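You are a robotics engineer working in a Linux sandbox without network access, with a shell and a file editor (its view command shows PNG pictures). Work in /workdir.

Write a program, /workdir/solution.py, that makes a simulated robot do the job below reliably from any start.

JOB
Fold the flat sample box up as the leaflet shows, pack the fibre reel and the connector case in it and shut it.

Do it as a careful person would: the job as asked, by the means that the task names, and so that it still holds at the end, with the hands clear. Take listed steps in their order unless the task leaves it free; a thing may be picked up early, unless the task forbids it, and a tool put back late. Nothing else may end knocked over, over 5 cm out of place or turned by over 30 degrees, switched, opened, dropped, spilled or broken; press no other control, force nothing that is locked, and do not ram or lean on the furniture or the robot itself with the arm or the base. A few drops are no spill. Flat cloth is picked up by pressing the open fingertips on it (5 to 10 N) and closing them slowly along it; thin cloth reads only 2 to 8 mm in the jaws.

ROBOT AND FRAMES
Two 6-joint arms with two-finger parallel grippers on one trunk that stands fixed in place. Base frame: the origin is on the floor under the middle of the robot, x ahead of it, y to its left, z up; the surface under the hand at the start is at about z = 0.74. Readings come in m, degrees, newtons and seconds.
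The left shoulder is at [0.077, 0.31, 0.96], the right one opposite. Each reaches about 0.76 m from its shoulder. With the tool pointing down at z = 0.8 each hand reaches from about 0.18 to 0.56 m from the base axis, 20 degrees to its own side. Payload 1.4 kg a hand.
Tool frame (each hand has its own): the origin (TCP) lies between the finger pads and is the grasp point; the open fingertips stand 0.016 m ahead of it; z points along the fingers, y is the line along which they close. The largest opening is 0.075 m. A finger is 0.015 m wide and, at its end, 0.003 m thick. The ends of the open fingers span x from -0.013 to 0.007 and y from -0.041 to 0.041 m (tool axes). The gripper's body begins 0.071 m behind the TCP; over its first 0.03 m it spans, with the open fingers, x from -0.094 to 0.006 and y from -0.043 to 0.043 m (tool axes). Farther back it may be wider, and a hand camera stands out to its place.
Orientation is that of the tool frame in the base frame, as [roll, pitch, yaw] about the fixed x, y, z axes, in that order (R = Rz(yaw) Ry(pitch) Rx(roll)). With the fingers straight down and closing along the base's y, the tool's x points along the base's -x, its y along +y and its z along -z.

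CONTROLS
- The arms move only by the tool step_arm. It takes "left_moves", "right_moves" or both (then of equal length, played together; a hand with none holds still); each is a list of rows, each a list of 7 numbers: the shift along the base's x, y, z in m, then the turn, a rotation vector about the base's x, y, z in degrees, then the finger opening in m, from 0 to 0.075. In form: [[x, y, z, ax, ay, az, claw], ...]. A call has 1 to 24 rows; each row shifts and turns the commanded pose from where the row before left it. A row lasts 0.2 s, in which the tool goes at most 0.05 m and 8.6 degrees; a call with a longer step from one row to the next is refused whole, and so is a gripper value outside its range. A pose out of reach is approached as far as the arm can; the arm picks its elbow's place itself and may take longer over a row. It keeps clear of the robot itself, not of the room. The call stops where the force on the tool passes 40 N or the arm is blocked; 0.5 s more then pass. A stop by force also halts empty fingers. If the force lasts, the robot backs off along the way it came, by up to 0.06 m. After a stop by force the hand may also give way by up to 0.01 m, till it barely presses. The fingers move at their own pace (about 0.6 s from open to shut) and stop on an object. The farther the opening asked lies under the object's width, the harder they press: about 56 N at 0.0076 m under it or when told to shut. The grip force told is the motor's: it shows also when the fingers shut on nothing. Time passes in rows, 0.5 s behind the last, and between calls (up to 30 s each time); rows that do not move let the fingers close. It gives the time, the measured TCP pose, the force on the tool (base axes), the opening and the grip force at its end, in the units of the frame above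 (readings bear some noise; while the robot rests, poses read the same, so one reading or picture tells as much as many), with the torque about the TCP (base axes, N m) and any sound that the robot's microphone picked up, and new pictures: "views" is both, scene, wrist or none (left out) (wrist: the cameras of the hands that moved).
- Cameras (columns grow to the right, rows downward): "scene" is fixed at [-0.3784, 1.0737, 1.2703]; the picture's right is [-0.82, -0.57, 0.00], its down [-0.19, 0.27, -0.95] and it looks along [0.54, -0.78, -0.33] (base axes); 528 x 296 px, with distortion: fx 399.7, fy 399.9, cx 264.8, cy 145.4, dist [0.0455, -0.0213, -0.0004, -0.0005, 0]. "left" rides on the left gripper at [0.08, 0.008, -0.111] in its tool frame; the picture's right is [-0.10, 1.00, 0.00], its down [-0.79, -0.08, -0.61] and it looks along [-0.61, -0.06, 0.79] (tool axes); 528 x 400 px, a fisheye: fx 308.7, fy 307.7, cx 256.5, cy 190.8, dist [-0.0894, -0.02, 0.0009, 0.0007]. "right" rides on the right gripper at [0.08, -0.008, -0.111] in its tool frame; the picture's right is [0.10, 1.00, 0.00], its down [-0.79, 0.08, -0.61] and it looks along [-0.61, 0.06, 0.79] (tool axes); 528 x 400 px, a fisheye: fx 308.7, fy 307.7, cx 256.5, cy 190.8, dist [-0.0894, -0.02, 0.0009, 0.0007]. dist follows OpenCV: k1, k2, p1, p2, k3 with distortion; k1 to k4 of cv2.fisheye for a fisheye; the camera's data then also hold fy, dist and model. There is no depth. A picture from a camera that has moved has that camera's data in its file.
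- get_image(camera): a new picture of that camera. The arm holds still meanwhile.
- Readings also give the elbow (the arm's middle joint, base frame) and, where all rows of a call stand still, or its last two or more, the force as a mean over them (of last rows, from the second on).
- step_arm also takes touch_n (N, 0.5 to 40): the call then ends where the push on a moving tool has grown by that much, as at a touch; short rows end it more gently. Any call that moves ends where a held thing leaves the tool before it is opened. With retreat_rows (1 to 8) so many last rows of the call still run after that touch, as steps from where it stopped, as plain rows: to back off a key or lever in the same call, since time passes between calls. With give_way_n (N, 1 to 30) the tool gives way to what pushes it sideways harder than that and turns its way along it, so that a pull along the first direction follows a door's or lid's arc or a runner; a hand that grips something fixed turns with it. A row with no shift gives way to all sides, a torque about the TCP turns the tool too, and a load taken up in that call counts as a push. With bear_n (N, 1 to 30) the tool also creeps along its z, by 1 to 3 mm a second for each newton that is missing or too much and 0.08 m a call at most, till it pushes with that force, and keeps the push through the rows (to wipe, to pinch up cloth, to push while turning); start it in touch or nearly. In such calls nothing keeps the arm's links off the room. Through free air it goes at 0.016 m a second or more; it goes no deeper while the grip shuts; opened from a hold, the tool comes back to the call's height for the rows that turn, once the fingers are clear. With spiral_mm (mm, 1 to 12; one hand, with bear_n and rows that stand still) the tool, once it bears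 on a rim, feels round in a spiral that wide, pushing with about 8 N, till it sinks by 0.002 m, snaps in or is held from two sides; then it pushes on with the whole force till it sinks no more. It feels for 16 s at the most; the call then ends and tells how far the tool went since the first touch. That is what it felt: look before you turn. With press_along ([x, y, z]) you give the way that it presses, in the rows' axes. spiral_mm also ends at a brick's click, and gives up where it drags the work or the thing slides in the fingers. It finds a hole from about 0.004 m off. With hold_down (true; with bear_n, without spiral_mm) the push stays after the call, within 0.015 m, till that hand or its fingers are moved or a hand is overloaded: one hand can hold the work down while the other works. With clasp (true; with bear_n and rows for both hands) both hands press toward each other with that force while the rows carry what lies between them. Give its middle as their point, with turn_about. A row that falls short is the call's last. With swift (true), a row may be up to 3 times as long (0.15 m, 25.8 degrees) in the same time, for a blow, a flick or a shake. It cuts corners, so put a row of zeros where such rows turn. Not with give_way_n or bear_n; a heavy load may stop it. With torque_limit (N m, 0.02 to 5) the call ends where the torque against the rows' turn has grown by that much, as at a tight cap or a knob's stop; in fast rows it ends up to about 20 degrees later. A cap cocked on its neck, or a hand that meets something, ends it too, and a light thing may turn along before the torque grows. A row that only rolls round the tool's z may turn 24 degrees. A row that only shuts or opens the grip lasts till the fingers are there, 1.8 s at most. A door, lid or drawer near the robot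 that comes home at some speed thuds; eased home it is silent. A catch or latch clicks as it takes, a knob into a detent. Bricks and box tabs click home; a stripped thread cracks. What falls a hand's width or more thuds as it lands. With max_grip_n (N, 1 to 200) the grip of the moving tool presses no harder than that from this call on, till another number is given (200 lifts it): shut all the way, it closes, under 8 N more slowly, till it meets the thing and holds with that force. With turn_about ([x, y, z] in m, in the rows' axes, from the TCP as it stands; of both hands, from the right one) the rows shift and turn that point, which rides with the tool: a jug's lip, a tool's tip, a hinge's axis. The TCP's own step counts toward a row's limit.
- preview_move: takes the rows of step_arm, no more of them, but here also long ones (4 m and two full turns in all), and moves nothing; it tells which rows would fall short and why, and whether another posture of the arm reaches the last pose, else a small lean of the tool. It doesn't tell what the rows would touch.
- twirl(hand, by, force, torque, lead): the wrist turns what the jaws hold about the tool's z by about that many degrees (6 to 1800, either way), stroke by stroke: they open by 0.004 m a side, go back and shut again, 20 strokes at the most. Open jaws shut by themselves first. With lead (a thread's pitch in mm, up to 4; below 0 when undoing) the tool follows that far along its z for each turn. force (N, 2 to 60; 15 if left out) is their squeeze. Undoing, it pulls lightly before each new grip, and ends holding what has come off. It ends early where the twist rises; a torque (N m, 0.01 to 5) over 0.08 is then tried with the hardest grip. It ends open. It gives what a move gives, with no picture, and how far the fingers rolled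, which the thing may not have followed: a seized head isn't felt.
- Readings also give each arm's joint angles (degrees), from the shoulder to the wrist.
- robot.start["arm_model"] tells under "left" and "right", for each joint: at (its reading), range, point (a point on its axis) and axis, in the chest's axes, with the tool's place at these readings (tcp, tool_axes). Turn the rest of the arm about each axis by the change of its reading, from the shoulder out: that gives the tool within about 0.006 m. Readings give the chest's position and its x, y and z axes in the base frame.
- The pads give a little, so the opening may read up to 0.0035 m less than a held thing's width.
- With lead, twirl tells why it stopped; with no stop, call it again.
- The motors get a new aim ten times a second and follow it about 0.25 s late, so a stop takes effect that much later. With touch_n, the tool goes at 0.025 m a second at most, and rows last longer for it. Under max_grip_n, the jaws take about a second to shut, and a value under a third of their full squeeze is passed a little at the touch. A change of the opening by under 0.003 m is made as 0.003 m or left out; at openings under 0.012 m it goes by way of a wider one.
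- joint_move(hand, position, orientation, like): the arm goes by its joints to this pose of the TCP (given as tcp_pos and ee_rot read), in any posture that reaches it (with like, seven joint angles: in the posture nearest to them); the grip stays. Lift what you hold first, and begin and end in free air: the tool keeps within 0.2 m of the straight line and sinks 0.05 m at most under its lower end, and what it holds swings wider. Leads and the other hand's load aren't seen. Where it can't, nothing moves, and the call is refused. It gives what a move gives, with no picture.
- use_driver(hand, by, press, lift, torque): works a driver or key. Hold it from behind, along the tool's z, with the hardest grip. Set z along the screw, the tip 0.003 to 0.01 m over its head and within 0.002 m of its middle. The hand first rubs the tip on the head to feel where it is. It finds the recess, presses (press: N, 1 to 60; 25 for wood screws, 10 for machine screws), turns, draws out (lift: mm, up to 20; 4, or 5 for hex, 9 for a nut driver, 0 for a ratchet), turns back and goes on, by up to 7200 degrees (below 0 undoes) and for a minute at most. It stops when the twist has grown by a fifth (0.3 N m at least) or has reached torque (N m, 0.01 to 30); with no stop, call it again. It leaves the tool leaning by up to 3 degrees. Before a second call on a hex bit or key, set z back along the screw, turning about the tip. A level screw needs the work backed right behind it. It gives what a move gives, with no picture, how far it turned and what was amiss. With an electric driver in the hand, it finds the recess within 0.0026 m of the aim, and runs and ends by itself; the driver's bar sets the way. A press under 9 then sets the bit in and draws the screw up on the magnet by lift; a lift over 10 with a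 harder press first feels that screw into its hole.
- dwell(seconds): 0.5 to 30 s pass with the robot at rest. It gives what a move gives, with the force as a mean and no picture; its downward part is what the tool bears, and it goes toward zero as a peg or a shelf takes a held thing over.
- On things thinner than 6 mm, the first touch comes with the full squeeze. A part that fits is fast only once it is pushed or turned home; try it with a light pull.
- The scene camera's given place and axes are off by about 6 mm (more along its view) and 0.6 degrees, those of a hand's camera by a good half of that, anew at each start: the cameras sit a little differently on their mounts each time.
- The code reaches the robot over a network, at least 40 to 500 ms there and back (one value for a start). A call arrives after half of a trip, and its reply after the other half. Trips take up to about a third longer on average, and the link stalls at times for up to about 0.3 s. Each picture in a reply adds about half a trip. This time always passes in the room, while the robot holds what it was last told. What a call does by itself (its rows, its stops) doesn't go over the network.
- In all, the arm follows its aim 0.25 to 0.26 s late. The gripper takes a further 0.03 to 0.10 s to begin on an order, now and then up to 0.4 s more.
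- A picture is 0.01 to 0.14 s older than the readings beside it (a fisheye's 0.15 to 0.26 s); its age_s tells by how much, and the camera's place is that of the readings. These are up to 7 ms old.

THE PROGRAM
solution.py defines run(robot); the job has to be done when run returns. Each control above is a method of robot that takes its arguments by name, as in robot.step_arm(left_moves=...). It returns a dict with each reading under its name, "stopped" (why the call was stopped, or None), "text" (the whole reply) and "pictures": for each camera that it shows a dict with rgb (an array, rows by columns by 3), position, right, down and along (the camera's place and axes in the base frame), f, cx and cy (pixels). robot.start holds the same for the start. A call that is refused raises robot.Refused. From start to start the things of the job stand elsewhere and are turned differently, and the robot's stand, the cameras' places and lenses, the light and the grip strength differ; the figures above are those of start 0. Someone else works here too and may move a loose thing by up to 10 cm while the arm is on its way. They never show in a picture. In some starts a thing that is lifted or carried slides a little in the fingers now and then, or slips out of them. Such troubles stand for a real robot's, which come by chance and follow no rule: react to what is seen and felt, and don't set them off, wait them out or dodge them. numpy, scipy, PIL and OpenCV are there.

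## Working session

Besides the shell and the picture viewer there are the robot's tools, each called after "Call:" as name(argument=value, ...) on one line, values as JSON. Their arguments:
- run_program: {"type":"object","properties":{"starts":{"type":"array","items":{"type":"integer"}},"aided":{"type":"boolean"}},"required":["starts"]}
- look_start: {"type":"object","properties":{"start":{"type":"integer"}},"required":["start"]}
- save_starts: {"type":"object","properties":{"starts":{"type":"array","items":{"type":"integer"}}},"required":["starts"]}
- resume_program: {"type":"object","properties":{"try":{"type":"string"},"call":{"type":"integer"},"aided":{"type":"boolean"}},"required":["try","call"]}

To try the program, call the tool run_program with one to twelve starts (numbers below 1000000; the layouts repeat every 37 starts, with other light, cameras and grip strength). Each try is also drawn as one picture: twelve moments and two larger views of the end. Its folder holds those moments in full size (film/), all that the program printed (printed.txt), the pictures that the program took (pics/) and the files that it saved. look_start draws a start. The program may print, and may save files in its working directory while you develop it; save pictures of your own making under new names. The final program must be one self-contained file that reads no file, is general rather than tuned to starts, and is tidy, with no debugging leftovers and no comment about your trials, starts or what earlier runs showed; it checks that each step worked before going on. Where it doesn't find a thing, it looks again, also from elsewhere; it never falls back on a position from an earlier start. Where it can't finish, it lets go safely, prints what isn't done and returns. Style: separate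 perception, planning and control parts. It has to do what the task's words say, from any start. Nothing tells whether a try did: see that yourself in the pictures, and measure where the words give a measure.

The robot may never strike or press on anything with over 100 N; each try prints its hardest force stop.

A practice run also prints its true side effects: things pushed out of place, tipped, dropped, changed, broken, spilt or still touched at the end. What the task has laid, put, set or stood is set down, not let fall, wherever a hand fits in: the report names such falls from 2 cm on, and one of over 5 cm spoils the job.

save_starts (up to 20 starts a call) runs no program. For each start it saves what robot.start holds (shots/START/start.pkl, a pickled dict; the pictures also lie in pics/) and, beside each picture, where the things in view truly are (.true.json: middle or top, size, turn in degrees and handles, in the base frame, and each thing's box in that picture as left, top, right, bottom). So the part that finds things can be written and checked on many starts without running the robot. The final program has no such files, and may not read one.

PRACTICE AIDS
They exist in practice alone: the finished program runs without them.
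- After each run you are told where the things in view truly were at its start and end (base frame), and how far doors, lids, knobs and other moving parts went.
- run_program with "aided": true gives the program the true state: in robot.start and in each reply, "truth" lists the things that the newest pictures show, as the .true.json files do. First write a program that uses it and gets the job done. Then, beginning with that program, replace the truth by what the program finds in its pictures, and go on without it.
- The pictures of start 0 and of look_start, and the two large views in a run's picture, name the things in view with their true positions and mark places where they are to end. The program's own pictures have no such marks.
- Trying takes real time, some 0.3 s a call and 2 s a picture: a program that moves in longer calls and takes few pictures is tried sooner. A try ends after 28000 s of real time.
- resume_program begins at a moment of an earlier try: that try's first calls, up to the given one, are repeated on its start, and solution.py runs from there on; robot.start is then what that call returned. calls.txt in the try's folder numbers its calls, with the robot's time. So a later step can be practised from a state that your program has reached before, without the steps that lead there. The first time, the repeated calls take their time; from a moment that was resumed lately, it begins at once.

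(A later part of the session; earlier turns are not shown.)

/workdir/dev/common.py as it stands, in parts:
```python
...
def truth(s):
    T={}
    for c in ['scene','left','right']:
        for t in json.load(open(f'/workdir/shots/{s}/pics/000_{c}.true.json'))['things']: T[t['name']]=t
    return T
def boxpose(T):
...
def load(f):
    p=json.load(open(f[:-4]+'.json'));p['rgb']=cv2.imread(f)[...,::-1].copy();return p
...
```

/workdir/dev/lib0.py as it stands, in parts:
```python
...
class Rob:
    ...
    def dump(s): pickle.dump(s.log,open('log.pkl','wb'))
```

```bash
mkdir -p /workdir/src; cd /workdir/src; cat > 00_head.py <<'E'
"""Fold the flat sample box, pack the fibre reel and the connector case, and shut the lid.

Parts: geometry, models of the arm and of the box, perception, calibration, control,
planning, and the job itself. Lengths are in metres, poses are 4x4 matrices.
"""
import cv2
import numpy as np
from scipy.ndimage import map_coordinates
from scipy.optimize import least_squares
from scipy.spatial.transform import Rotation

HANDS = ("left", "right")
TABLE_Z = 0.74
inv = np.linalg.inv
norm = np.linalg.norm


class Trouble(Exception):
    """A step of the job could not be done."""


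# ---------------------------------------------------------------------------
# Geometry
# ---------------------------------------------------------------------------

def turn(axis, angle):
    """Rotation matrix about a unit axis, angle in radians."""
    x, y, z = axis
    k = np.array([[0.0, -z, y], [z, 0.0, -x], [-y, x, 0.0]])
    return np.eye(3) + np.sin(angle) * k + (1 - np.cos(angle)) * k @ k


def rx(degrees):
    return turn((1, 0, 0), np.radians(degrees))


def ry(degrees):
    return turn((0, 1, 0), np.radians(degrees))


def rz(degrees):
    return turn((0, 0, 1), np.radians(degrees))


def frame(position=(0, 0, 0), rotation=np.eye(3)):
    pose = np.eye(4)
    pose[:3, :3] = rotation
    pose[:3, 3] = position
    return pose


def hinge(point, axis, angle):
    """Motion that turns about the line through point along axis."""
    rotation = turn(axis, angle)
    return frame(np.asarray(point) - rotation @ point, rotation)


def apply(pose, points):
    return np.asarray(points, float) @ pose[:3, :3].T + pose[:3, 3]


def from_vector(v):
    """Pose from a shift and a rotation vector."""
    angle = norm(v[3:6])
    return frame(v[:3], turn(np.asarray(v[3:6]) / angle, angle) if angle > 1e-12 else np.eye(3))


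def rotation_vector(rotation):
    return Rotation.from_matrix(rotation[:3, :3]).as_rotvec()


def to_vector(pose):
    return np.r_[pose[:3, 3], rotation_vector(pose)]


def blend(a, b, t):
    """Pose at the share t of the straight way from a to b."""
    swing = from_vector(np.r_[0, 0, 0, t * rotation_vector(b[:3, :3] @ a[:3, :3].T)])
    return frame(a[:3, 3] + t * (b[:3, 3] - a[:3, 3]), swing[:3, :3] @ a[:3, :3])


def on_table(x, y, yaw):
    return frame((x, y, TABLE_Z), turn((0, 0, 1), yaw))


def heading(pose):
    return np.arctan2(pose[1, 0], pose[0, 0])


def wrap(angle):
    return (angle + np.pi) % (2 * np.pi) - np.pi


E
cat > 10_arm.py <<'E'
# ---------------------------------------------------------------------------
# Model of the arm (given for the left one; the right one is its mirror image)
# ---------------------------------------------------------------------------

JOINT_AXES = np.array([[0, 0, -1], [0, 1, 0], [0, 1, 0], [0, 1, 0], [-1, 0, 0], [0, 1, 0]], float)
JOINT_POINTS = np.array([[0.06, 0.3, 0.92], [0.08, 0.3, 0.96], [0.08, 0.3, 1.224],
                         [0.02, 0.3, 1.469], [0.02, 0.3, 1.543], [0.02, 0.3, 1.543]])
JOINT_RANGES = np.radians([[-148, 173], [-88, 118], [2, 175], [-88, 88], [2, 178], [-118, 118]])
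TOOL_AT_ZERO = frame((0.064, 0.1337, 1.543), rx(90))
MIRROR = np.diag([1.0, -1.0, 1.0, 1.0])
FRICTION_BAND = np.radians([0.5, 1.35, 1.15, 0.85, 0.8, 0.85])
GEAR_PLAY = np.radians([0.25, 0.1, 0.04, 0.12, 0.2, 0.25])
TIP = 0.016
OPEN = 0.075


def sided(hand, pose):
    return pose if hand == "left" else MIRROR @ pose @ MIRROR


def link_motions(q):
    motions, motion = [], np.eye(4)
    for point, axis, angle in zip(JOINT_POINTS, JOINT_AXES, q):
        motion = motion @ hinge(point, axis, angle)
        motions.append(motion)
    return motions


def forward(hand, q):
    return sided(hand, link_motions(q)[-1] @ TOOL_AT_ZERO)


def inverse(hand, pose):
    """Joint angles for a tool pose, or None if it is too far away."""
    pose = sided(hand, pose)
    x, _, z, tcp = pose[:3].T
    wrist = tcp - 0.044 * x - 0.1663 * z - (0.06, 0.3, 0.96)
    azimuth = np.arctan2(wrist[1], wrist[0])
    out = np.array([np.cos(azimuth), np.sin(azimuth), 0])
    pitch = np.arctan2(z @ out, z[2]) % (2 * np.pi)
    reach, height = wrist @ out - 0.02 - 0.074 * np.sin(pitch), wrist[2] - 0.074 * np.cos(pitch)
    upper, fore = 0.264, np.hypot(0.06, 0.245)
    cosine = (reach ** 2 + height ** 2 - upper ** 2 - fore ** 2) / (2 * upper * fore)
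    if abs(cosine) > 1:
        return None
    bend = np.arccos(cosine)
    shoulder = np.arctan2(reach, height) - np.arctan2(fore * np.sin(bend), upper + fore * cosine)
    elbow = bend + np.arctan2(0.06, 0.245)
    swing = np.arccos(np.clip(z[0] * out[1] - z[1] * out[0], -1, 1))
    q = np.array([-azimuth, shoulder, elbow, pitch - shoulder - elbow, swing, 0.0])
    q[5] = -heading(forward("left", q).T[:3, :3] @ pose[:3, :3])
    return q


def joint_room(q):
    """Least distance of any joint from its end, in degrees; negative if out of reach."""
    if q is None:
        return -90.0
    stretch = q[2] - np.radians(20)
    return np.degrees(min((q - JOINT_RANGES[:, 0]).min(), (JOINT_RANGES[:, 1] - q).min(), stretch))


class ArmModel:
    """Where the tool truly is for given motor angles: a shifted base and joint zeros."""

    SPREAD = np.r_[0.012, 0.008, 0.006, 0.005, 0.008, 0.002, np.radians([0.4, 0.5, 0.5, 2.5, 2, 2.5])]

    def __init__(self, hand, errors=np.zeros(12)):
        self.hand, self.errors = hand, errors
        foot = sided(hand, frame(JOINT_POINTS[0]))
        self.base = foot @ from_vector(errors[:6]) @ inv(foot)

    def tool(self, q):
        return self.base @ forward(self.hand, q + self.errors[6:])

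    def joints(self, pose):
        q = inverse(self.hand, inv(self.base) @ pose)
        return None if q is None else q - self.errors[6:]


E
cat > 20_box.py <<'E'
# ---------------------------------------------------------------------------
# Model of the box. Box frame: origin on the table under the middle of the floor panel,
# y toward the lid, z up. A sign s (+1 or -1) names the side toward +x or -x.
# ---------------------------------------------------------------------------

CARD = 0.003
HALF_X, HALF_Y, WALL = 0.0865, 0.0765, 0.043
EAR_Y, LID_Y, FLAP_Y, WING_X, TUCK = 0.0731, 0.1196, 0.2626, 0.0822, 0.035


def _panels():
    """name: (parent, point on the crease, axis that folds it up, outline in the flat blank)."""
    def both(half):
        return half + [(-x, y) for x, y in half[::-1]]

    table = {
        "floor": (None, (0, 0), (1, 0, 0), both([(86.5, -76.5), (86.5, 76.5)])),
        "front": ("floor", (0, -76.5), (-1, 0, 0), both([(87.5, -119.5), (87.5, -76.5)])),
        "rim": ("front", (0, -119.5), (-1, 0, 0), both([(84, -126.3), (84, -119.5)])),
        "inner": ("rim", (0, -126.3), (-1, 0, 0), both(
            [(29, -168), (31, -170.8), (63, -170.8), (65, -168), (81.3, -168), (83.5, -126.3)])),
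        "back": ("floor", (0, 76.5), (1, 0, 0), both([(86.5, 76.5), (86.5, 119.6)])),
        "lid": ("back", (0, 119.6), (1, 0, 0), both([(82.2, 119.6), (82.2, 262.6)])),
        "flap": ("lid", (0, 262.6), (1, 0, 0), both([(78.5, 262.6), (65, 297.5)])),
    }
    for s in (1, -1):
        def put(name, parent, point, axis, outline):
            table[name, s] = (parent, (s * point[0], point[1]), axis,
                              [(s * x, y) for x, y in outline][::s])
        put("side", "floor", (86.5, 0), (0, -s, 0),
            [(86.5, -73.1), (129.5, -73.1), (129.5, 73.1), (86.5, 73.1)])
        put("front ear", ("side", s), (108, -73.1), (-1, 0, 0),
            [(89.5, -129), (117, -129), (127.5, -107), (127.5, -73.1), (89.5, -73.1)])
        put("back ear", ("side", s), (108, 73.1), (1, 0, 0),
            [(89.5, 73.1), (127.5, 73.1), (127.5, 103), (117, 124), (89.5, 124)])
        put("wing", "lid", (82.2, 190), (0, -s, 0),
            [(82.2, 124), (92, 129), (102, 138), (110.5, 149.5), (117.2, 163), (117.2, 243.5),
             (82.2, 256)])
    return {name: (parent, np.r_[np.array(point) / 1000, CARD / 2], axis, np.array(outline) / 1000)
            for name, (parent, point, axis, outline) in table.items()}


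PANELS = _panels()


def panel_poses(folds):
    """Motion of each panel from the flat blank, for crease angles given in degrees."""
    poses = {None: np.eye(4)}
    for name, (parent, point, axis, _) in PANELS.items():
        angle = folds.get(name, 0)
        poses[name] = poses[parent] @ hinge(point, axis, np.radians(angle)) if angle else poses[parent]
    return poses


E
cat > 30_see.py <<'E'
# ---------------------------------------------------------------------------
# Perception
# ---------------------------------------------------------------------------

class Picture:
    """A camera picture with its lens model and the colour maps that the finders use."""

    def __init__(self, data):
        self.data, self.rgb = data, np.asarray(data["rgb"])
        u, _, v = np.linalg.svd(np.array([data["right"], data["down"], data["along"]], float).T)
        self.told = frame(data["position"], u @ v)
        self.pose = self.told
        self.focal = np.array([data["f"], data["fy"]])
        self.centre = np.array([data["cx"], data["cy"]])
        colour = cv2.GaussianBlur(self.rgb.astype(np.float32), (0, 0), 0.6)
        self.grey = colour.mean(-1)
        self.warmth = (colour[..., 0] - colour[..., 2]) / (colour.sum(-1) + 20)

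    def project(self, points):
        """Pixels of points given in the camera's frame."""
        x, y, z = np.moveaxis(np.asarray(points, float), -1, 0)
        k = self.data["dist"]
        if self.data["model"] == "fisheye":
            radius = np.hypot(x, y) + 1e-12
            angle = np.minimum(np.arctan2(radius, z), 1.35)
            a = angle ** 2
            scale = angle * (1 + a * (k[0] + a * (k[1] + a * (k[2] + a * k[3])))) / radius
        else:
            z = np.maximum(z, 1e-3)
            a = np.minimum((x * x + y * y) / z ** 2, 1.5)
            scale = (1 + a * (k[0] + a * (k[1] + a * k[4]))) / z
        return np.stack([x * scale, y * scale], -1) * self.focal + self.centre

    def rays(self, pixels):
        """Unit rays, in the camera's frame, through pixels."""
        xy = (np.asarray(pixels, float) - self.centre) / self.focal
        bent = norm(xy, axis=-1) + 1e-12
        k, r = self.data["dist"], bent
        fisheye = self.data["model"] == "fisheye"
        last = (k[2], k[3]) if fisheye else (k[4], 0)
        for _ in range(12):
            a = r * r
            r = bent / (1 + a * (k[0] + a * (k[1] + a * (last[0] + a * last[1]))))
        angle = r if fisheye else np.arctan(r)
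        return np.concatenate([xy * (np.sin(angle) / bent)[..., None], np.cos(angle)[..., None]], -1)

    def pixels(self, points):
        """Pixels of points given in the base frame."""
        return self.project(apply(inv(self.pose), points))

    def on_plane(self, pixels, height):
        rays = self.rays(pixels) @ self.pose[:3, :3].T
        eye = self.pose[:3, 3]
        return eye + rays * ((height - eye[2]) / np.minimum(rays[..., 2], -1e-3))[..., None]

    def shows(self, pixels, margin=4):
        rows, columns = self.grey.shape
        inside = (pixels > margin).all(-1) & (pixels < (columns - margin, rows - margin)).all(-1)
        if self.data["model"] == "fisheye":
            inside &= norm((pixels - self.centre) / self.focal, axis=-1) < 0.86
        return inside

    @staticmethod
    def sample(image, pixels):
        return map_coordinates(image, [pixels[..., 1], pixels[..., 0]], order=1, mode="nearest")


def along_segments(segments, step=0.004, trim=0.003):
    """Points along segments, with the segments' directions."""
    points, directions = [], []
    for a, b in segments:
        a, b = np.asarray(a, float), np.asarray(b, float)
        length = norm(b - a)
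        if length > 2 * trim:
            for distance in np.linspace(trim, length - trim, max(2, int(length / step))):
                points.append(a + (b - a) * distance / length)
                directions.append((b - a) / length)
    return np.array(points), np.array(directions)


def search_across(picture, image, view, points, directions, reach, kind, least):
    """Look across projected model lines for a falling edge or a dark line.

    Returns the pixels found, the normals along which they were sought and a mask of hits.
    """
    pixels = picture.project(apply(view, points))
    tangents = picture.project(apply(view, points + 0.0005 * directions)) - pixels
    tangents /= norm(tangents, axis=1, keepdims=True) + 1e-12
    normals = tangents[:, ::-1] * (-1, 1)
    half = 10 if kind == "line" else 5
    offsets = np.arange(-4 * reach - half, 4 * reach + half + 1) / 4
    probes = pixels[:, None] + normals[:, None] * offsets[:, None]
    profile = sum(picture.sample(image, probes + side * tangents[:, None]) for side in (-1.2, 0, 1.2)) / 3
    before, after = profile[:, :-2 * half], profile[:, 2 * half:]
    score = (before + after) / 2 - profile[:, half:-half] if kind == "line" else before - after
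    best, peak = score.argmax(1), score.max(1)
    hit = picture.shows(pixels) & (peak > least) & (best > 0) & (best < score.shape[1] - 1)
    weight = np.clip(score - 0.7 * peak[:, None], 0, None)
    weight *= abs(np.arange(score.shape[1]) - best[:, None]) < 7
    shift = (weight * offsets[half:-half]).sum(1) / (weight.sum(1) + 1e-12)
    return pixels + normals * shift[:, None], normals, hit


FINGER_OUTLINE = np.array([[7.08, 21.64, -48.11], [6.76, 7.28, -12.74], [6.71, 2.47, 14.7],
                           [5.95, 0, 14.46], [-4.3, 0, 14.42], [-17.4, 0, -0.38],
                           [-36.35, 1.17, -22.04]]) / 1000


def find_camera_mount(pictures, nominal):
    """Pose of a hand's camera in its tool frame, from the outline of the open fingers."""
    segments = []
    for side in (1, -1):
        corners = ((FINGER_OUTLINE + (0, OPEN / 2, 0)) * (1, side, 1))[::-side]
        segments += zip(corners[:-1], corners[1:])
    points, directions = along_segments(segments, 0.003, 0.001)
    change = np.zeros(6)

    def view(x):
        return inv(nominal @ from_vector(x))

    for reach in (22, 8, 3):
        found = [search_across(p, p.grey, view(change), points, directions, reach, "edge", 15)
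                 for p in pictures]

        def misfit(x):
            pixels = pictures[0].project(apply(view(x), points))
            errors = [((pixels - seen) * normals).sum(1) * hit for seen, normals, hit in found]
            return np.r_[np.concatenate(errors) * 10 / reach, x[:3] / 0.005, x[3:] / 0.006]

        change = least_squares(misfit, change, loss="soft_l1", x_scale=0.001).x
    return nominal @ from_vector(change)


def _blank_lines():
    """The flat blank's outer edge and its creases, as points with directions."""
    half = [(0, -168), (29, -168), (31, -170.8), (63, -170.8), (65, -168), (81.3, -168),
            (83.5, -129), (89.5, -129), (117, -129), (127.5, -107), (127.5, -74), (129.5, -73),
            (129.5, 73), (127.5, 74), (127.5, 103), (117, 124), (89.5, 124), (85, 125.5),
            (92, 129), (102, 138), (110.5, 149.5), (117.2, 163), (117.2, 243.5), (83, 255.7),
            (82.2, 262), (78.5, 262.6), (65, 297.5), (0, 297.5)]
    ring = np.array([(x, y, 3) for x, y in half + [(-x, y) for x, y in half[-2:0:-1]]]) / 1000
    creases = [((-0.078, y), (0.078, y)) for y in (HALF_Y, LID_Y, FLAP_Y)]
    for s in (1, -1):
        creases += [((s * HALF_X, -0.07), (s * HALF_X, 0.07)), ((s * WING_X, 0.13), (s * WING_X, 0.25))]
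        creases += [((s * 0.092, y), (s * 0.125, y)) for y in (-EAR_Y, EAR_Y)]
    creases = [[(*end, CARD) for end in crease] for crease in creases]
    return ring, along_segments(zip(ring, np.roll(ring, -1, 0))), along_segments(creases)


BLANK_RING, BLANK_EDGE, BLANK_CREASES = _blank_lines()


def classify(picture):
    """Masks of card and of dark things (the robot), judged against the table's colour."""
    grey, warmth = picture.grey, picture.warmth
    rows, columns = np.mgrid[:grey.shape[0]:4, :grey.shape[1]:4]
    seen = picture.shows(np.stack([columns, rows], -1))
    bright = np.percentile(grey[::4, ::4][seen], 85)
    plain = warmth[::4, ::4][seen & (grey[::4, ::4] > 0.6 * bright)]
    neutral = min(np.percentile(plain, 15) + 0.01, 0.06)
    red, green, blue = np.moveaxis(cv2.GaussianBlur(picture.rgb.astype(np.float32), (0, 0), 1), -1, 0)
    card = (warmth > neutral + 0.075) & (red - green > 0.12 * (red - blue)) & (grey > 0.2 * bright)
    dark = (grey < 0.45 * bright) & ~card
    return card, cv2.morphologyEx(dark.astype(np.uint8), cv2.MORPH_OPEN, np.ones((5, 5))) > 0


def table_map(pictures, x_range, y_range, cell):
    """Votes on a grid over the table: positive for card, negative for anything else in sight."""
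    grid = np.stack(np.meshgrid(np.arange(*x_range, cell), np.arange(*y_range, cell),
                                [TABLE_Z + CARD], indexing="ij"), -1)[:, :, 0]
    votes = np.zeros(grid.shape[:2], np.float32)
    for picture in pictures:
        card, dark = classify(picture)
        pixels = picture.pixels(grid)
        labels = np.where(card, 1, np.where(dark, 0, -1)).astype(np.float32)
        votes += picture.sample(labels, pixels) * picture.shows(pixels)
    return votes


def search_blank(pictures, near=None):
    """Rough pose of the flat blank, anywhere or near a guess, and how well it fits (0 to 1)."""
    cell, radius = 0.004, 0.32
    if near is None:
        middle, spans, yaws = (0.45, 0.15), (0.25, 0.35), np.radians(np.arange(0, 360, 3))
    else:
        middle, spans = near[:2, 3], (0.06, 0.06)
        yaws = heading(near) + np.radians(np.arange(-12, 13, 1.5))
    ranges = [(m - span - radius, m + span + radius) for m, span in zip(middle, spans)]
    votes = table_map(pictures, *ranges, cell) / len(pictures)
    size, best = int(2 * radius / cell), (-1, None)
    for yaw in yaws:
        shape = np.zeros((size, size), np.uint8)
        ring = (BLANK_RING @ turn((0, 0, 1), yaw).T + radius)[:, 1::-1] / cell
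        cv2.fillPoly(shape, [np.round(ring).astype(np.int32)], 1)
        template = shape * np.float32(2) - cv2.dilate(shape, np.ones((9, 9)))
        score = cv2.matchTemplate(votes, template, cv2.TM_CCORR) / abs(template).sum()
        i, j = np.unravel_index(score.argmax(), score.shape)
        if score[i, j] > best[0]:
            best = score[i, j], on_table(ranges[0][0] + i * cell + radius,
                                         ranges[1][0] + j * cell + radius, yaw)
    return best[1], best[0]


def fit_blank(picture, rough):
    """Pose of the camera in the flat blank's frame and the root of its information matrix.

    Returns None if too little of the blank is seen or it does not fit.
    """
    hidden = cv2.dilate(classify(picture)[1].astype(np.uint8), np.ones((7, 7))).astype(np.float32)
    view = inv(picture.pose) @ rough
    for reach in (12, 9, 6, 4, 3, 2):
        parts = [(BLANK_EDGE, picture.warmth, "edge", 0.035, 0.6)]
        if reach < 5:
            parts.append((BLANK_CREASES, picture.grey, "line", 2.0, 1.0))
        found, sought = [], 0
        for (points, directions), image, kind, least, weight in parts:
            seen, normals, hit = search_across(picture, image, view, points, directions, reach, kind, least)
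            free = picture.shows(seen) & (picture.sample(hidden, seen) == 0)
            hit &= free
            sought += free.sum()
            found.append((points[hit], seen[hit], normals[hit] * weight))
        points, seen, normals = (np.concatenate(column) for column in zip(*found))
        if len(points) < 80:
            return None

        def misfit(x):
            return ((picture.project(apply(view @ from_vector(x), points)) - seen) * normals).sum(1)

        fit = least_squares(misfit, np.zeros(6), loss="soft_l1", f_scale=reach / 8, x_scale=0.002)
        view = view @ from_vector(fit.x)
    if len(points) < 0.7 * sought or np.median(abs(fit.fun)) > 0.4:
        return None
    spread = inv(fit.jac.T @ fit.jac / 1.0 ** 2) + np.diag([0.0004] * 3 + [0.002] * 3) ** 2
    return inv(view), np.linalg.cholesky(inv(spread)).T


E
cat > 40_cal.py <<'E'
# ---------------------------------------------------------------------------
# Calibration: the blank is the target from which both arms learn their errors
# ---------------------------------------------------------------------------

class Calibration:
    """Sightings of the blank by the hand cameras, and the arm errors that explain them."""

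    def __init__(self):
        self.models = {hand: ArmModel(hand) for hand in HANDS}
        self.mounts = {}
        self.places = []
        self.sightings = []

    def new_place(self, pose):
        """The blank has been moved to about this pose."""
        self.places.append(np.r_[pose[:2, 3], heading(pose)])

    def place(self):
        return on_table(*self.places[-1])

    def add(self, hand, q, camera_in_blank, weight):
        self.sightings.append((hand, q, len(self.places) - 1, inv(camera_in_blank), weight))

    def solve(self):
        """Fit the errors of both arms and all places of the blank; returns the worst misfit."""
        def unpack(x):
            models = {hand: ArmModel(hand, x[12 * i:12 * i + 12]) for i, hand in enumerate(HANDS)}
            return models, x[24:].reshape(-1, 3)

        def misfit(x):
            models, places = unpack(x)
            blanks = [inv(on_table(*place)) for place in places]
            errors = [weight @ to_vector(blanks[k] @ models[hand].tool(q) @ self.mounts[hand] @ view)
                      for hand, q, k, view, weight in self.sightings]
            return np.concatenate(errors + [x[:24] / np.tile(ArmModel.SPREAD, 2), (x - start)[24:]])

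        start = np.concatenate([self.models[hand].errors for hand in HANDS] + self.places)
        fit = least_squares(misfit, start, loss="soft_l1", f_scale=2, x_scale=0.002, max_nfev=15)
        self.models, places = unpack(fit.x)
        self.places = list(places)
        return abs(fit.fun[:6 * len(self.sightings)]).max()


E
cat > 50_ctl.py <<'E'
# ---------------------------------------------------------------------------
# Control
# ---------------------------------------------------------------------------

def read_pose(reading, hand):
    rotation = Rotation.from_euler("xyz", reading[hand + "_ee_rot"], degrees=True).as_matrix()
    return frame(reading[hand + "_tcp_pos"], rotation)


class Servo:
    """State of one arm: its command, and the lead that carries it through joint friction."""

    def __init__(self, hand, reading):
        self.hand = hand
        self.command = read_pose(reading, hand)
        self.width = reading[hand + "_width"]
        self.lead = np.zeros(6)
        self.trim = np.zeros(6)
        self.play = np.zeros(6)
        self.q = self.aim = inverse(hand, self.command)
        self.update(reading)

    def update(self, reading):
        q = np.radians(np.delete(reading[self.hand + "_joint angles"], 2))
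        finer = inverse(self.hand, read_pose(reading, self.hand))
        if finer is not None and abs(finer - q).max() < 0.004:
            q = (q + finer) / 2
        commanded = inverse(self.hand, self.command)
        if commanded is not None:
            self.play = GEAR_PLAY * np.tanh(2 * np.degrees(commanded - q))
        self.q = q - self.play

    def row(self, q, width):
        """The row that aims the joints at q."""
        self.lead = np.clip(self.lead + 5 * (q - self.aim), -FRICTION_BAND - GEAR_PLAY, FRICTION_BAND + GEAR_PLAY)
        self.aim, self.width = q, width
        motors = np.clip(q + self.lead + self.trim, JOINT_RANGES[:, 0] + 0.01, JOINT_RANGES[:, 1] - 0.01)
        target = forward(self.hand, motors)
        shift = target[:3, 3] - self.command[:3, 3]
        swing = np.degrees(rotation_vector(target @ inv(self.command)))
        self.command = target
        return np.r_[shift, swing, width]


class Rig:
    """Both arms, driven by true tool poses in the base frame."""

    def __init__(self, robot):
        self.robot, self.reading = robot, robot.start
        self.servos = {hand: Servo(hand, robot.start) for hand in HANDS}
        self.calibration = Calibration()
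        self.heard = []

    def model(self, hand):
        return self.calibration.models[hand]

    def tool(self, hand):
        """Where the tool is."""
        return self.model(hand).tool(self.servos[hand].q)

    def aim(self, hand):
        """Where the tool was last sent."""
        return self.model(hand).tool(self.servos[hand].aim)

    def width(self, hand):
        return self.reading[hand + "_width"]

    def joints(self, hand, pose):
        q = self.model(hand).joints(pose)
        if joint_room(q) < 0:
            raise Trouble(f"the {hand} hand cannot reach {pose[:3, 3].round(3)}")
        return q

    def play(self, tracks, **options):
        """Play lists of (joint angles, opening), one list a hand, side by side."""
        count = max(len(track) for track in tracks.values())
        rows = {hand: [] for hand in tracks}
        for i in range(count):
            steps = {hand: self.servos[hand].row(*track[min(i, len(track) - 1)])
                     for hand, track in tracks.items()}
            parts = int(max(max(norm(s[:3]) / 0.048, norm(s[3:6]) / 8.3) for s in steps.values())) + 1
            for hand, step in steps.items():
                rows[hand] += [[float(v) for v in (*step[:6] / parts, step[6])]] * parts
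        count = len(next(iter(rows.values())))
        calls = -(-count // 24)
        for first in range(0, count, -(-count // calls)):
            last = first + -(-count // calls)
            self.reading = self.robot.step_arm(
                **{hand + "_moves": moves[first:last] for hand, moves in rows.items()}, **options)
            if self.reading["stopped"]:
                break
        upset = self.reading["stopped"] or "out of reach" in self.reading["text"]
        for hand, servo in self.servos.items():
            if upset and hand in tracks:
                servo.command = read_pose(self.reading, hand)
                servo.lead = np.zeros(6)
            servo.update(self.reading)
            if upset and hand in tracks:
                servo.aim = servo.q
        return not upset

    def line(self, hand, poses, width=None, step=0.01, degrees=4):
        """Track through tool poses on straight lines, starting from the present aim."""
        width = self.servos[hand].width if width is None else width
        track, here = [], self.aim(hand)
        for pose in poses:
            rows = max(norm(pose[:3, 3] - here[:3, 3]) / step,
                       np.degrees(norm(rotation_vector(pose @ inv(here)))) / degrees)
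            rows = int(rows + 0.999) or 1
            track += [(self.joints(hand, blend(here, pose, i / rows)), width) for i in range(1, rows + 1)]
            here = pose
        return track

    def swing(self, hand, pose, width=None):
        """Track to a tool pose by the joints, for long ways through free air."""
        width = self.servos[hand].width if width is None else width
        start, end = self.servos[hand].aim, self.joints(hand, pose)
        rows = int(np.degrees(abs(end - start) / (3, 3, 4, 5, 5, 6)).max()) + 3
        shares = np.arange(1, rows + 1) / rows
        shares = (shares + shares * shares * (3 - 2 * shares)) / 2
        return [(start + t * (end - start), width) for t in shares]

    def move(self, hand, *poses, width=None, step=0.01, degrees=4, **options):
        return self.play({hand: self.line(hand, poses, width, step, degrees)}, **options)

    def travel(self, hand, pose, width=None):
        return self.play({hand: self.swing(hand, pose, width)})

    def grip(self, hand, width, **options):
        return self.play({hand: [(self.servos[hand].aim, width)] * 3}, **options)

    def settle(self, hand, tolerance=0.0012, tries=4):
        """In free air, nudge the joints until the fingertips are where they were sent."""
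        servo = self.servos[hand]
        for _ in range(tries):
            miss = norm(apply(self.aim(hand), (0, 0, TIP)) - apply(self.tool(hand), (0, 0, TIP)))
            error = servo.aim - servo.q
            if miss < tolerance and abs(error).max() < np.radians(0.8):
                break
            band = FRICTION_BAND + GEAR_PLAY
            wrong = abs(error) > np.radians([0.12, 0.12, 0.15, 0.2, 0.25, 0.5])
            same = wrong & (servo.lead * np.sign(error) > 0.8 * band)
            servo.trim = servo.trim + np.where(same, 0.8 * error, 0)
            servo.lead = np.where(wrong, np.sign(error) * band, servo.lead)
            self.play({hand: [(servo.aim, servo.width)] * 2})
        return miss

    def look(self, hand):
        """A new picture from a hand's camera, placed by the calibration."""
        picture = Picture(self.robot.get_image(camera=hand)["pictures"][hand])
        if hand in self.calibration.mounts:
            picture.pose = self.tool(hand) @ self.calibration.mounts[hand]
        return picture


E
cd /workdir; cat > build.py <<'E'
import glob
src=''.join(open(f).read() for f in sorted(glob.glob('/workdir/src/*.py')))
open('/workdir/dev/sol.py','w').write(src.rstrip()+'\n')
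E
python3 build.py; cd dev; cat > t1.py <<'E'
import common,pickle,time
from sol import *
np.set_printoptions(precision=1,suppress=True,linewidth=200)
for s in range(37):
    d=pickle.load(open(f'../shots/{s}/start.pkl','rb'));B=common.boxpose(common.truth(s));P={k:Picture(v) for k,v in d['pictures'].items()}
    t=time.time();b,sc=search_blank(list(P.values()));e=to_vector(inv(B)@b)
    m=find_camera_mount([P['left']],inv(read_pose(d,'left'))@P['left'].told)
    b2,s2=search_blank([P['left']],b);f=fit_blank(P['left'],b2)
    print(s,round(sc,2),e[[0,1,5]]*[1000,1000,57.3],round(s2,2),None if f is None else np.sqrt(np.diag(inv(f[1].T@f[1])))*1000,(m[:3,3]-[.0805,.008,-.111])*1000,round(time.time()-t,1))
E
python3 t1.py
```

```text
0 0.68 [19.4 -9.5  1.8] 0.75 [0.5 0.5 0.7 4.4 4.2 2.7] [-0.3  3.1 -0.9] 0.5
1 0.59 [ -8.3 -31.5   0.1] 0.79 [0.5 0.4 0.6 3.3 3.8 2.5] [-3.3 -0.5 -2.8] 0.5
2 0.63 [15.1  0.9  4.8] 0.84 [0.5 0.5 0.6 3.2 4.5 2.5] [-3.5  0.6  3.9] 0.5
3 0.62 [  6.9 -28.2  -0.2] 0.85 [0.5 0.4 0.6 3.  3.9 2.4] [-1.5 -1.3  3.4] 0.5
4 0.6 [15.5 -9.9  3.9] 0.69 [0.5 0.5 0.7 3.8 3.9 2.8] [ 1.5  3.1 -2.4] 0.5
5 0.7 [ 2.4 -2.7 -0.6] 0.82 [0.5 0.4 0.6 3.  3.3 2.5] [-2.7  1.6  3.5] 0.5
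6 0.75 [-0.6 -4.  -0. ] 0.76 [0.5 0.4 0.6 3.  3.5 2.5] [ 1.5 -2.1  2.8] 0.5
7 0.58 [  9.1 -14.3   5.5] 0.83 [0.5 0.4 0.6 3.  3.9 2.4] [0.5 0.3 0. ] 0.5
8 0.71 [-0.6 -6.3  0.3] 0.85 [0.5 0.8 0.7 3.5 4.6 2.7] [1.3 3.2 2.3] 0.5
9 0.63 [ 8.3 14.  -0.2] 0.74 [0.6 0.5 0.7 3.1 3.5 2.6] [ 2.   1.2 -5.5] 0.5
10 0.54 [-9.4 -0.9 -1.4] 0.77 [0.5 0.4 0.6 3.  3.6 2.5] [-2.5  0.6  2.8] 0.5
11 0.77 [ 1.1 -9.2  1.4] 0.86 [0.4 0.4 0.5 2.8 3.5 2.3] [ 2.   1.  -0.5] 0.5
12 0.59 [12.   5.2 -2.3] 0.54 [1.3 0.9 1.2 5.6 4.6 4.8] [ 2.6 -0.6 -3.4] 0.5
13 0.62 [13.3 -8.   1.7] 0.76 [0.5 0.5 0.6 3.1 4.1 2.6] [ 1.1 -0.9 -4.5] 0.5
14 0.73 [-3.1 10.2 -0. ] 0.76 [0.5 1.9 1.7 4.9 4.9 2.8] [ 0.5 -2.2 -2.4] 0.5
15 0.57 [ 16.5 -20.3  -0.6] 0.8 [0.5 0.5 0.7 3.2 5.8 2.7] [-1.6  0.7 -2.2] 0.5
16 0.65 [-3.9 -4.6 -0.7] 0.7 [0.5 0.5 0.6 3.3 5.3 2.7] [-2.   5.1  1.1] 0.5
17 0.76 [ 3.5 -0.8 -0.3] 0.66 [0.6 0.5 0.7 3.6 3.9 2.7] [-0.4  1.1 -2.3] 0.5
18 0.6 [  4.1 -10.9   1.4] 0.84 [0.5 0.5 0.5 3.  3.9 2.5] [ 0.6 -0.7  0.1] 0.5
19 0.65 [-16.4  -0.5   3.4] 0.66 [0.5 0.5 0.7 3.5 3.9 2.9] [-5.5 -0.8  2.2] 0.5
20 0.57 [ 12.2 -16.4  -0. ] 0.59 [1.  0.5 1.  3.9 3.9 3.6] [ 2.2 -1.  -4.8] 0.5
21 0.48 [ 3.7 -1.5  1.3] 0.6 [0.6 0.7 0.8 4.4 4.9 3. ] [ 2.2  2.7 -3.7] 0.6
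22 0.44 [-19.8 -33.   -0. ] 0.78 [0.6 0.6 0.8 4.1 4.  3.2] [-1.7  3.5  0.7] 0.5
23 0.66 [-7.8  2.  -1.6] 0.83 [0.5 0.4 0.6 3.  3.8 2.4] [-0.7 -1.  -0.8] 0.5
24 0.5 [-2.2  6.7 -2. ] 0.67 [0.5 0.5 0.6 3.1 6.1 2.6] [ 4.8  2.3 -4.9] 0.5
25 0.58 [ 2.3  2.7 -0.9] 0.72 [0.4 0.4 0.6 3.  3.9 2.4] [1.4 1.4 3.3] 0.5
26 0.79 [0.  6.3 0.2] 0.81 [0.5 0.5 0.6 3.3 4.  2.5] [-3.3  0.2  5.9] 0.5
27 0.61 [  9.  -17.2   0.8] 0.65 [1.6 1.5 2.  4.7 4.6 3.5] [ 0.5  0.6 -4.2] 0.5
28 0.57 [9.1 5.5 0.5] 0.77 [0.5 0.5 0.6 3.2 4.6 2.6] [-0.4 -0.8 -2.7] 0.5
29 0.5 [8.2 0.1 1.9] 0.57 [0.7 1.  1.1 3.6 4.2 2.9] [ 3.5 -0.3 -7.4] 0.5
30 0.57 [-4.1 -2.9  1.2] 0.86 [0.5 0.4 0.6 2.8 4.2 2.4] [ 0.1 -0.8  1.6] 0.5
31 0.69 [-9.4  7.7  2.2] 0.78 [0.5 0.4 0.6 3.2 4.1 2.4] [ 2.1  4.  -5.8] 0.5
32 0.77 [ 3.2 -4.3 -0.3] 0.76 [0.5 0.4 0.6 3.2 3.3 2.6] [-2.5  1.3  0.8] 0.5
33 0.65 [ 6.8 -6.6 -1.1] 0.8 [0.5 0.4 0.6 2.8 3.4 2.4] [-0.3 -0.9  0.7] 0.5
34 0.62 [-4.3  6.5  1.4] 0.81 [0.5 0.4 0.6 3.1 3.6 2.4] [ 1.8  3.1 -4.6] 0.5
35 0.76 [2.2 5.9 3.4] 0.81 [0.5 0.7 0.6 3.8 4.6 2.6] [-3.9  0.8 -1.8] 0.5
36 0.63 [-0.8  7.2  1. ] 0.77 [0.5 0.5 0.6 3.2 3.6 2.5] [-0.2 -3.4  1.2] 0.5
```

```bash
cd /workdir
cat > dev/h.py <<'E'
import sys,os,glob,pickle,time,traceback
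import numpy as np
import sol
from sol import *
np.set_printoptions(suppress=True,linewidth=200,precision=4)
SHORT={'left side':'sL','right side':'sR','left front ear':'feL','right front ear':'feR','left back ear':'beL','right back ear':'beR','front wall':'fr','wall top':'rim','inner wall':'in','back wall':'bk','lid':'lid','lid flap':'flap','left lid wing':'wL','right lid wing':'wR'}
class Spy:
    def __init__(s,robot): s.r=robot;s.start=robot.start;s.Refused=robot.Refused;s.n=0;s.log=[];s.last=robot.start;s.truth={};s.note(robot.start)
    def note(s,r):
        s.fresh={t['name']:t for t in r.get('truth',[])};s.truth.update(s.fresh)
    def __getattr__(s,name):
        def call(**kw):
            r=getattr(s.r,name)(**kw);s.n+=1;s.note(r)
            if 'left_tcp_pos' in r and name!='preview_move': s.last=r
            rig=getattr(s,'__dict__').get('rig')
            s.log.append((s.n,name,kw,{k:v for k,v in r.items() if k!='pictures' or True},{h:(v.aim.copy(),v.q.copy(),rig.model(h).errors.copy(),v.play.copy()) for h,v in rig.servos.items()} if rig else None))
            if r.get('stopped') or ('out of reach' in r.get('text','') and name!='preview_move'): print('  !!',s.n,r.get('stopped'),[l[:260] for l in r['text'].split('\n') if 'out of reach' in l])
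            for k in r:
                if 'sound' in k or 'heard' in k: print('  ~~',s.n,k,r[k])
            return r
        return call
SPY=None
def st(label=''):
    T=SPY.fresh;o=[f"{SHORT[n[16:]]}={t['now']:.0f}" for n,t in sorted(T.items()) if n[16:] in SHORT and abs(t['now'])>.6]
    b=T.get('flat sample box')
    print(f'[{SPY.n}] {label}:',' '.join(o),'|',(b['centre'],b['yaw'],b['tilt']) if b else '',flush=True)
def truebox():
    import common;return common.boxpose(SPY.fresh if 'flat sample box' in SPY.fresh else SPY.truth)
def ck(obj,label):
    rig=obj if isinstance(obj,Rig) else obj.rig
    r=rig.robot;rig.robot=None
    pickle.dump((SPY.n,SPY.last['time_s'],SPY.last['left_tcp_pos'],SPY.last['right_tcp_pos'],obj,SPY.truth),open(f'ck_{label}.pkl','wb'));rig.robot=r
    print(f'CK {label} call {SPY.n}',flush=True)
def begin(robot):
    global SPY
    SPY=Spy(robot)
    if robot.start['time_s']==0: return SPY,None,None
    for f in sorted(glob.glob('/workdir/runs/*/ck_*.pkl'),reverse=True):
        try: n,t,l,r,obj,T=pickle.load(open(f,'rb'))
        except Exception: continue
        if 'left_tcp_pos' in robot.start and abs(t-robot.start['time_s'])<3 and np.allclose(l,robot.start['left_tcp_pos'],atol=3e-4) and np.allclose(r,robot.start['right_tcp_pos'],atol=3e-4):
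            SPY.n=n;SPY.truth={**T,**SPY.truth};rig=obj if isinstance(obj,Rig) else obj.rig;rig.robot=SPY;SPY.rig=rig
            print('resumed',f[14:]);return SPY,obj,os.path.basename(f)[3:-4]
    raise SystemExit('no checkpoint')
def finish(): pickle.dump(SPY.log,open('log.pkl','wb'))
def snap(*cams):
    for c in cams or('scene',): SPY.get_image(camera=c)
E
cat > src/60_plan.py <<'E'
# ---------------------------------------------------------------------------
# Planning
# ---------------------------------------------------------------------------

def stance(camera_side, lean=0, roll=0):
    """Tool orientation, fingers down. camera_side is the heading of the tool's x in degrees;
    lean tips the hand toward its camera, roll toward its +y finger."""
    return rz(camera_side) @ rx(180) @ ry(-lean) @ rx(roll)


def touching(point, rotation, finger=0, width=OPEN):
    """Tool pose that puts a fingertip (+1, -1, or 0 for their middle) on a point."""
    return frame(np.asarray(point) - rotation @ (0, finger * width / 2, TIP), rotation)


E
python3 build.py
cat > dev/ex.py <<'E'
from h import *
import h as H
def calib(rig):
    P={k:Picture(v) for k,v in rig.robot.start['pictures'].items()}
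    cal=rig.calibration
    for h in HANDS: cal.mounts[h]=find_camera_mount([P[h]],inv(read_pose(rig.reading,h))@P[h].told)
    b,sc=search_blank(list(P.values()));cal.new_place(b)
    rig.travel('right',frame((.3,-.35,.95),stance(180)))
    for h,s in(('left',1),('right',-1)):
        for (x,y,z),c,l,r in [((.36,.10,.95),180,-10,0),((.36,.06,.86),120,0,0),((.33,-.06,.84),200,10,20),((.40,.0,.86),90,-10,-15),((.30,.1,.82),140,20,-20),((.44,.05,.88),160,-25,10)]:
            T=frame((x,y*s+.06,z),stance(c*s,l,r*s))
            if joint_room(rig.model(h).joints(T))<4: print('skip');continue
            rig.travel(h,T);m=rig.settle(h);p=rig.look(h);f=fit_blank(p,search_blank([p],cal.place())[0])
            if f is None: print(h,'nofit');continue
            e=to_vector(inv(cal.place()@f[0]@inv(cal.mounts[h]))@rig.tool(h))*1000
            cal.add(h,rig.servos[h].q,*f);w=cal.solve();print(h,'settle',round(m*1000,1),'pred err',e.round(1),'worst',round(w,1))
        rig.travel(h,frame((.32,.36*s,.92),stance(180*s)))
    print(to_vector(inv(truebox())@cal.place())*1000,[cal.models[h].errors*1000 for h in HANDS])
def tip(rig,h,B,f=0):
    return (apply(inv(B)@rig.tool(h),(0,f*rig.width(h)/2,TIP))*1000).round(1)
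E
cat > solution.py <<'E'
import sys; sys.path.insert(0,'/workdir/dev')
from ex import *
def run(robot):
    spy,rig,label=begin(robot)
    try:
        if rig is None:
            rig=Rig(spy);spy.rig=rig;calib(rig);snap('scene');rig.grip('left',OPEN);ck(rig,'cal')
        B=rig.calibration.place()
        R=stance(-110,25)
        rig.travel('right',B@touching((0,-.06,.04),R),0.004);rig.settle('right')
        rig.move('right',B@touching((0,-.06,.008),R),step=.005);rig.settle('right');print(tip(rig,'right',B))
        for z in(.003,-.002,-.007,-.012):
            rig.move('right',B@touching((0,-.06,z),R),step=.003);print(z,tip(rig,'right',B),rig.reading['right_force'])
        ck(rig,'hold')
        R=stance(90,20);f=-1
        P=lambda x,z:B@touching((-x,.04,z),R,f)
        rig.travel('left',P(.138,.04));rig.settle('left');rig.move('left',P(.138,.006),step=.005);rig.settle('left');print(tip(rig,'left',B,f))
        rig.move('left',P(.138,-.001),step=.003);print(tip(rig,'left',B,f),rig.reading['left_force']);snap('left','scene')
        for x,z in[(.13,-.001),(.122,-.001),(.118,0),(.118,.005),(.117,.012),(.114,.02),(.108,.026)]:
            rig.move('left',P(x,z),step=.003);st(f"{x} {z} {tip(rig,'left',B,f)} {rig.reading['left_force']} {tip(rig,'right',B)}")
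        snap('left','scene');st('end');ck(rig,'up')
    finally: finish()
E
```

```text
(no output)
```

Call:
run_program(starts=[1], aided=true)

```text
start 1: the program ran to its end; ended at 112 s after 79 calls; force stops 0; side effects: sample box is still touched; picture: runs/007_start1/film.png
truly, at the start (base frame, m): flat sample box middle [0.434, 0.067, 0.741], turned -3.0 degrees; fibre reel middle [0.481, -0.137, 0.753], turned -35.0 degrees; flat sample box inside top [0.435, 0.068, 0.743], turned -3.0 degrees; connector case middle [0.465, -0.249, 0.752], turned 51.0 degrees; flat sample box left side middle [0.326, 0.072, 0.741], turned to 0.0 degrees (shut 90.0, open 0.0); flat sample box left back ear middle [0.332, 0.17, 0.741], turned to 0.0 degrees (shut 90.0, open 0.0); flat sample box back wall middle [0.44, 0.165, 0.741], turned to -0.0 degrees (shut 90.0, open 0.0); flat sample box left front ear middle [0.321, -0.028, 0.741], turned to -0.0 degrees (shut 90.0, open 0.0); flat sample box left lid wing middle [0.347, 0.266, 0.741], turned to 0.0 degrees (shut 90.0, open 0.0); flat sample box front wall middle [0.429, -0.032, 0.741], turned to -0.0 degrees (shut 90.0, open 0.0); flat sample box lid middle [0.445, 0.258, 0.741], turned to 0.0 degrees (shut 90.0, open 0.0); flat sample box wall top middle [0.428, -0.056, 0.741], turned to -0.0 degrees (shut 90.0, open 0.0); flat sample box inner wall middle [0.427, -0.081, 0.741], turned to 0.0 degrees (shut 90.0, open 0.0); flat sample box right side middle [0.542, 0.061, 0.741], turned to 0.0 degrees (shut 90.0, open 0.0); flat sample box right back ear middle [0.547, 0.158, 0.741], turned to 0.0 degrees (shut 90.0, open 0.0); flat sample box lid flap middle [0.449, 0.346,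 0.741], turned to 0.0 degrees (shut 90.0, open 0.0)
truly, at the end (base frame, m): flat sample box middle [0.44, 0.076, 0.742], turned -2.0 degrees; fibre reel middle [0.481, -0.137, 0.753], turned -35.0 degrees; flat sample box inside top [0.44, 0.078, 0.743], turned -2.0 degrees; flat sample box front wall middle [0.436, -0.022, 0.742], turned to 0.0 degrees (shut 90.0, open 0.0); flat sample box left side middle [0.332, 0.08, 0.742], turned to 0.0 degrees (shut 90.0, open 0.0); flat sample box wall top middle [0.435, -0.047, 0.742], turned to -0.0 degrees (shut 90.0, open 0.0); flat sample box left back ear middle [0.336, 0.178, 0.742], turned to 0.0 degrees (shut 90.0, open 0.0); flat sample box inner wall middle [0.434, -0.072, 0.742], turned to -0.0 degrees (shut 90.0, open 0.0); flat sample box back wall middle [0.444, 0.174, 0.742], turned to -0.0 degrees (shut 90.0, open 0.0); flat sample box right front ear middle [0.543, -0.029, 0.742], turned to 0.0 degrees (shut 90.0, open 0.0); flat sample box left front ear middle [0.328, -0.02, 0.742], turned to 0.0 degrees (shut 90.0, open 0.0); flat sample box right side middle [0.548, 0.071, 0.742], turned to 0.0 degrees (shut 90.0, open 0.0); flat sample box left lid wing middle [0.349, 0.274, 0.742], turned to 0.0 degrees (shut 90.0, open 0.0); flat sample box lid middle [0.448, 0.267, 0.741], turned to -0.0 degrees (shut 90.0, open 0.0); flat sample box right back ear middle [0.551, 0.169, 0.742], turned to 0.0 degrees (shut 90.0, open 0.0); flat sample box right lid wing middle [0.546, 0.266, 0.742], turned to 0.0 degrees (shut 90.0, open 0.0)
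truly, parts that move: flat sample box left side turns from 90 (shut) to 0 (open) degrees: 0 at the start, 0 to 0 on the way, 0 at the end; flat sample box left back ear turns from 90 (shut) to 0 (open) degrees: 0 at the start, 0 to 0 on the way, 0 at the end; flat sample box back wall turns from 90 (shut) to 0 (open) degrees: -0 at the start, -0 to -0 on the way, -0 at the end; flat sample box left front ear turns from 90 (shut) to 0 (open) degrees: -0 at the start, -0 to -0 on the way, 0 at the end; flat sample box left lid wing turns from 90 (shut) to 0 (open) degrees: 0 at the start, 0 to 0 on the way, 0 at the end; flat sample box front wall turns from 90 (shut) to 0 (open) degrees: -0 at the start, -0 to -0 on the way, 0 at the end; flat sample box lid turns from 90 (shut) to 0 (open) degrees: 0 at the start, 0 to 0 on the way, -0 at the end; flat sample box wall top turns from 90 (shut) to 0 (open) degrees: -0 at the start, -0 to -0 on the way, -0 at the end
skip
left settle 0.7 pred err [ 16.1  17.4   3.7   6.  -70.2  28.7] worst 0.1
left settle 3.9 pred err [-2.7 -4.7 -0.6  0.1  0.8 -2.9] worst 2.5
left settle 3.0 pred err [ 1.6  0.5 -0.  -8.5  2.3 -2.4] worst 6.1
left settle 3.1 pred err [ 0.1  0.8 -0.1  0.3  7.4 -0.7] worst 7.4
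skip
skip
right settle 4.7 pred err [-10.2  -4.1  -1.5   9.  -47.4 -36.7] worst 7.4
right settle 4.6 pred err [  0.9   1.5  -2.  -29.1  -6.7  -4.7] worst 7.4
skip
right settle 1.2 pred err [ 1.5 -1.7  0.2 11.5  4.9 -4.8] worst 9.0
skip
[-11.4127   1.929    0.       0.       0.       3.3684] [array([ -0.8143,  -1.2866,  -0.5739,  10.9062, -13.3846,   0.1828,  -2.1987,   7.3623,   4.3941,  47.368 ,  25.3863,  28.2598]), array([ 0.8141,  1.2865, -0.6275, -4.4227, -7.0586, -0.1995, -2.448 ,  1.9269, 11.9642, 39.4157, -7.1912, 30.378 ])]
CK cal call 47
[  0.9 -59.6   8.1]
0.003 [  2.8 -57.1   6.2] [-2.6, -1.3, 3.7]
-0.002 [  3.5 -57.4   5.7] [-1.1, -0.7, 6.4]
-0.007 [  3.2 -57.4   5.3] [-1.1, -0.8, 9.0]
-0.012 [  2.8 -57.    4.6] [-0.2, -1.1, 12.7]
CK hold call 58
[-138.4   39.9    5.9]
[-138.2   39.3    4.6] [-1.2, 2.1, 9.3]
[71] 0.13 -0.001 [-138.3   39.2    7.9] [-9.4, 2.5, 9.1] [  2.8 -55.8   5. ]:  | ([0.435, 0.067, 0.741], -3.0, 0)
[72] 0.122 -0.001 [-137.8   38.8    9.8] [-9.3, 2.1, 9.5] [  2.4 -55.9   4.8]:  | ([0.435, 0.067, 0.741], -3.0, 0)
[73] 0.118 0 [-137.6   38.9   10.9] [-10.3, 2.8, 8.3] [  2.6 -55.8   4.8]:  | ([0.435, 0.067, 0.741], -3.0, 0)
[74] 0.118 0.005 [-126.6   38.3   10.7] [-0.6, -0.6, -2.8] [  2.5 -55.7   4.9]:  | ([0.435, 0.067, 0.741], -3.0, 0)
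[75] 0.117 0.012 [-118.4   35.3   15.3] [-1.7, -1.7, -4.2] [  2.5 -55.8   5. ]:  | ([0.435, 0.067, 0.741], -3.0, 0)
[76] 0.114 0.02 [-119.6   38.9   19.6] [-0.5, -1.3, -6.3] [  3.8 -52.8   5.1]:  | ([0.437, 0.07, 0.741], -3.0, 0)
[77] 0.108 0.026 [-120.2   44.4   24.1] [-2.4, -0.4, -7.4] [  8.4 -44.9   6.3]:  | ([0.44, 0.076, 0.741], -2.0, 0)
[79] end:  | ([0.44, 0.076, 0.741], -2.0, 0)
CK up call 79
```

```bash
cd /workdir; cat > dev/v.py <<'E'
"""v.py RUN [last N | names...]: montage of a run's pictures to /tmp/v.png"""
import sys,glob,cv2,numpy as np
run=glob.glob(f'/workdir/runs/{int(sys.argv[1]):03d}_*')[0]
a=sys.argv[2:];cam=[x for x in a if x in('left','right','scene','film')];num=[x for x in a if x.lstrip('-').isdigit()];opt=dict(x.split('=') for x in a if '=' in x)
fs=sorted(glob.glob(run+('/film/*.png' if 'film' in cam else '/pics/*.png')))
if cam and 'film' not in cam: fs=[f for f in fs if any(c in f.split('/')[-1] for c in cam)]
if len(num)==1 and int(num[0])<0: fs=fs[int(num[0]):]
elif num: fs=[fs[int(i)] for i in num]
W=int(opt.get('w',528));n=int(opt.get('n',3));ims=[]
for f in fs:
    im=cv2.imread(f)
    if 'crop' in opt and ('scene' in f or 'film' in f): x0,y0,x1,y1=map(int,opt['crop'].split(','));im=im[y0:y1,x0:x1]
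    im=(255*(im/255.)**.8).astype(np.uint8);im=cv2.resize(im,(W,int(im.shape[0]*W/im.shape[1])),interpolation=cv2.INTER_CUBIC)
    cv2.putText(im,f.split('/')[-1][:-4],(3,14),0,.5,(0,0,255),1);ims.append(im)
rows=[]
for i in range(0,len(ims),n):
    r=ims[i:i+n];H=max(x.shape[0] for x in r);r=[np.pad(x,((0,H-x.shape[0]),(0,0),(0,0))) for x in r];r+=[r[0]*0]*(n-len(r));rows.append(np.hstack(r))
cv2.imwrite('/tmp/v.png',np.vstack(rows));print(len(fs),rows[0].shape)
E
python3 dev/v.py 7 -4 n=2 w=640 crop=180,80,440,280
```

```text
4 (492, 1280, 3)
```

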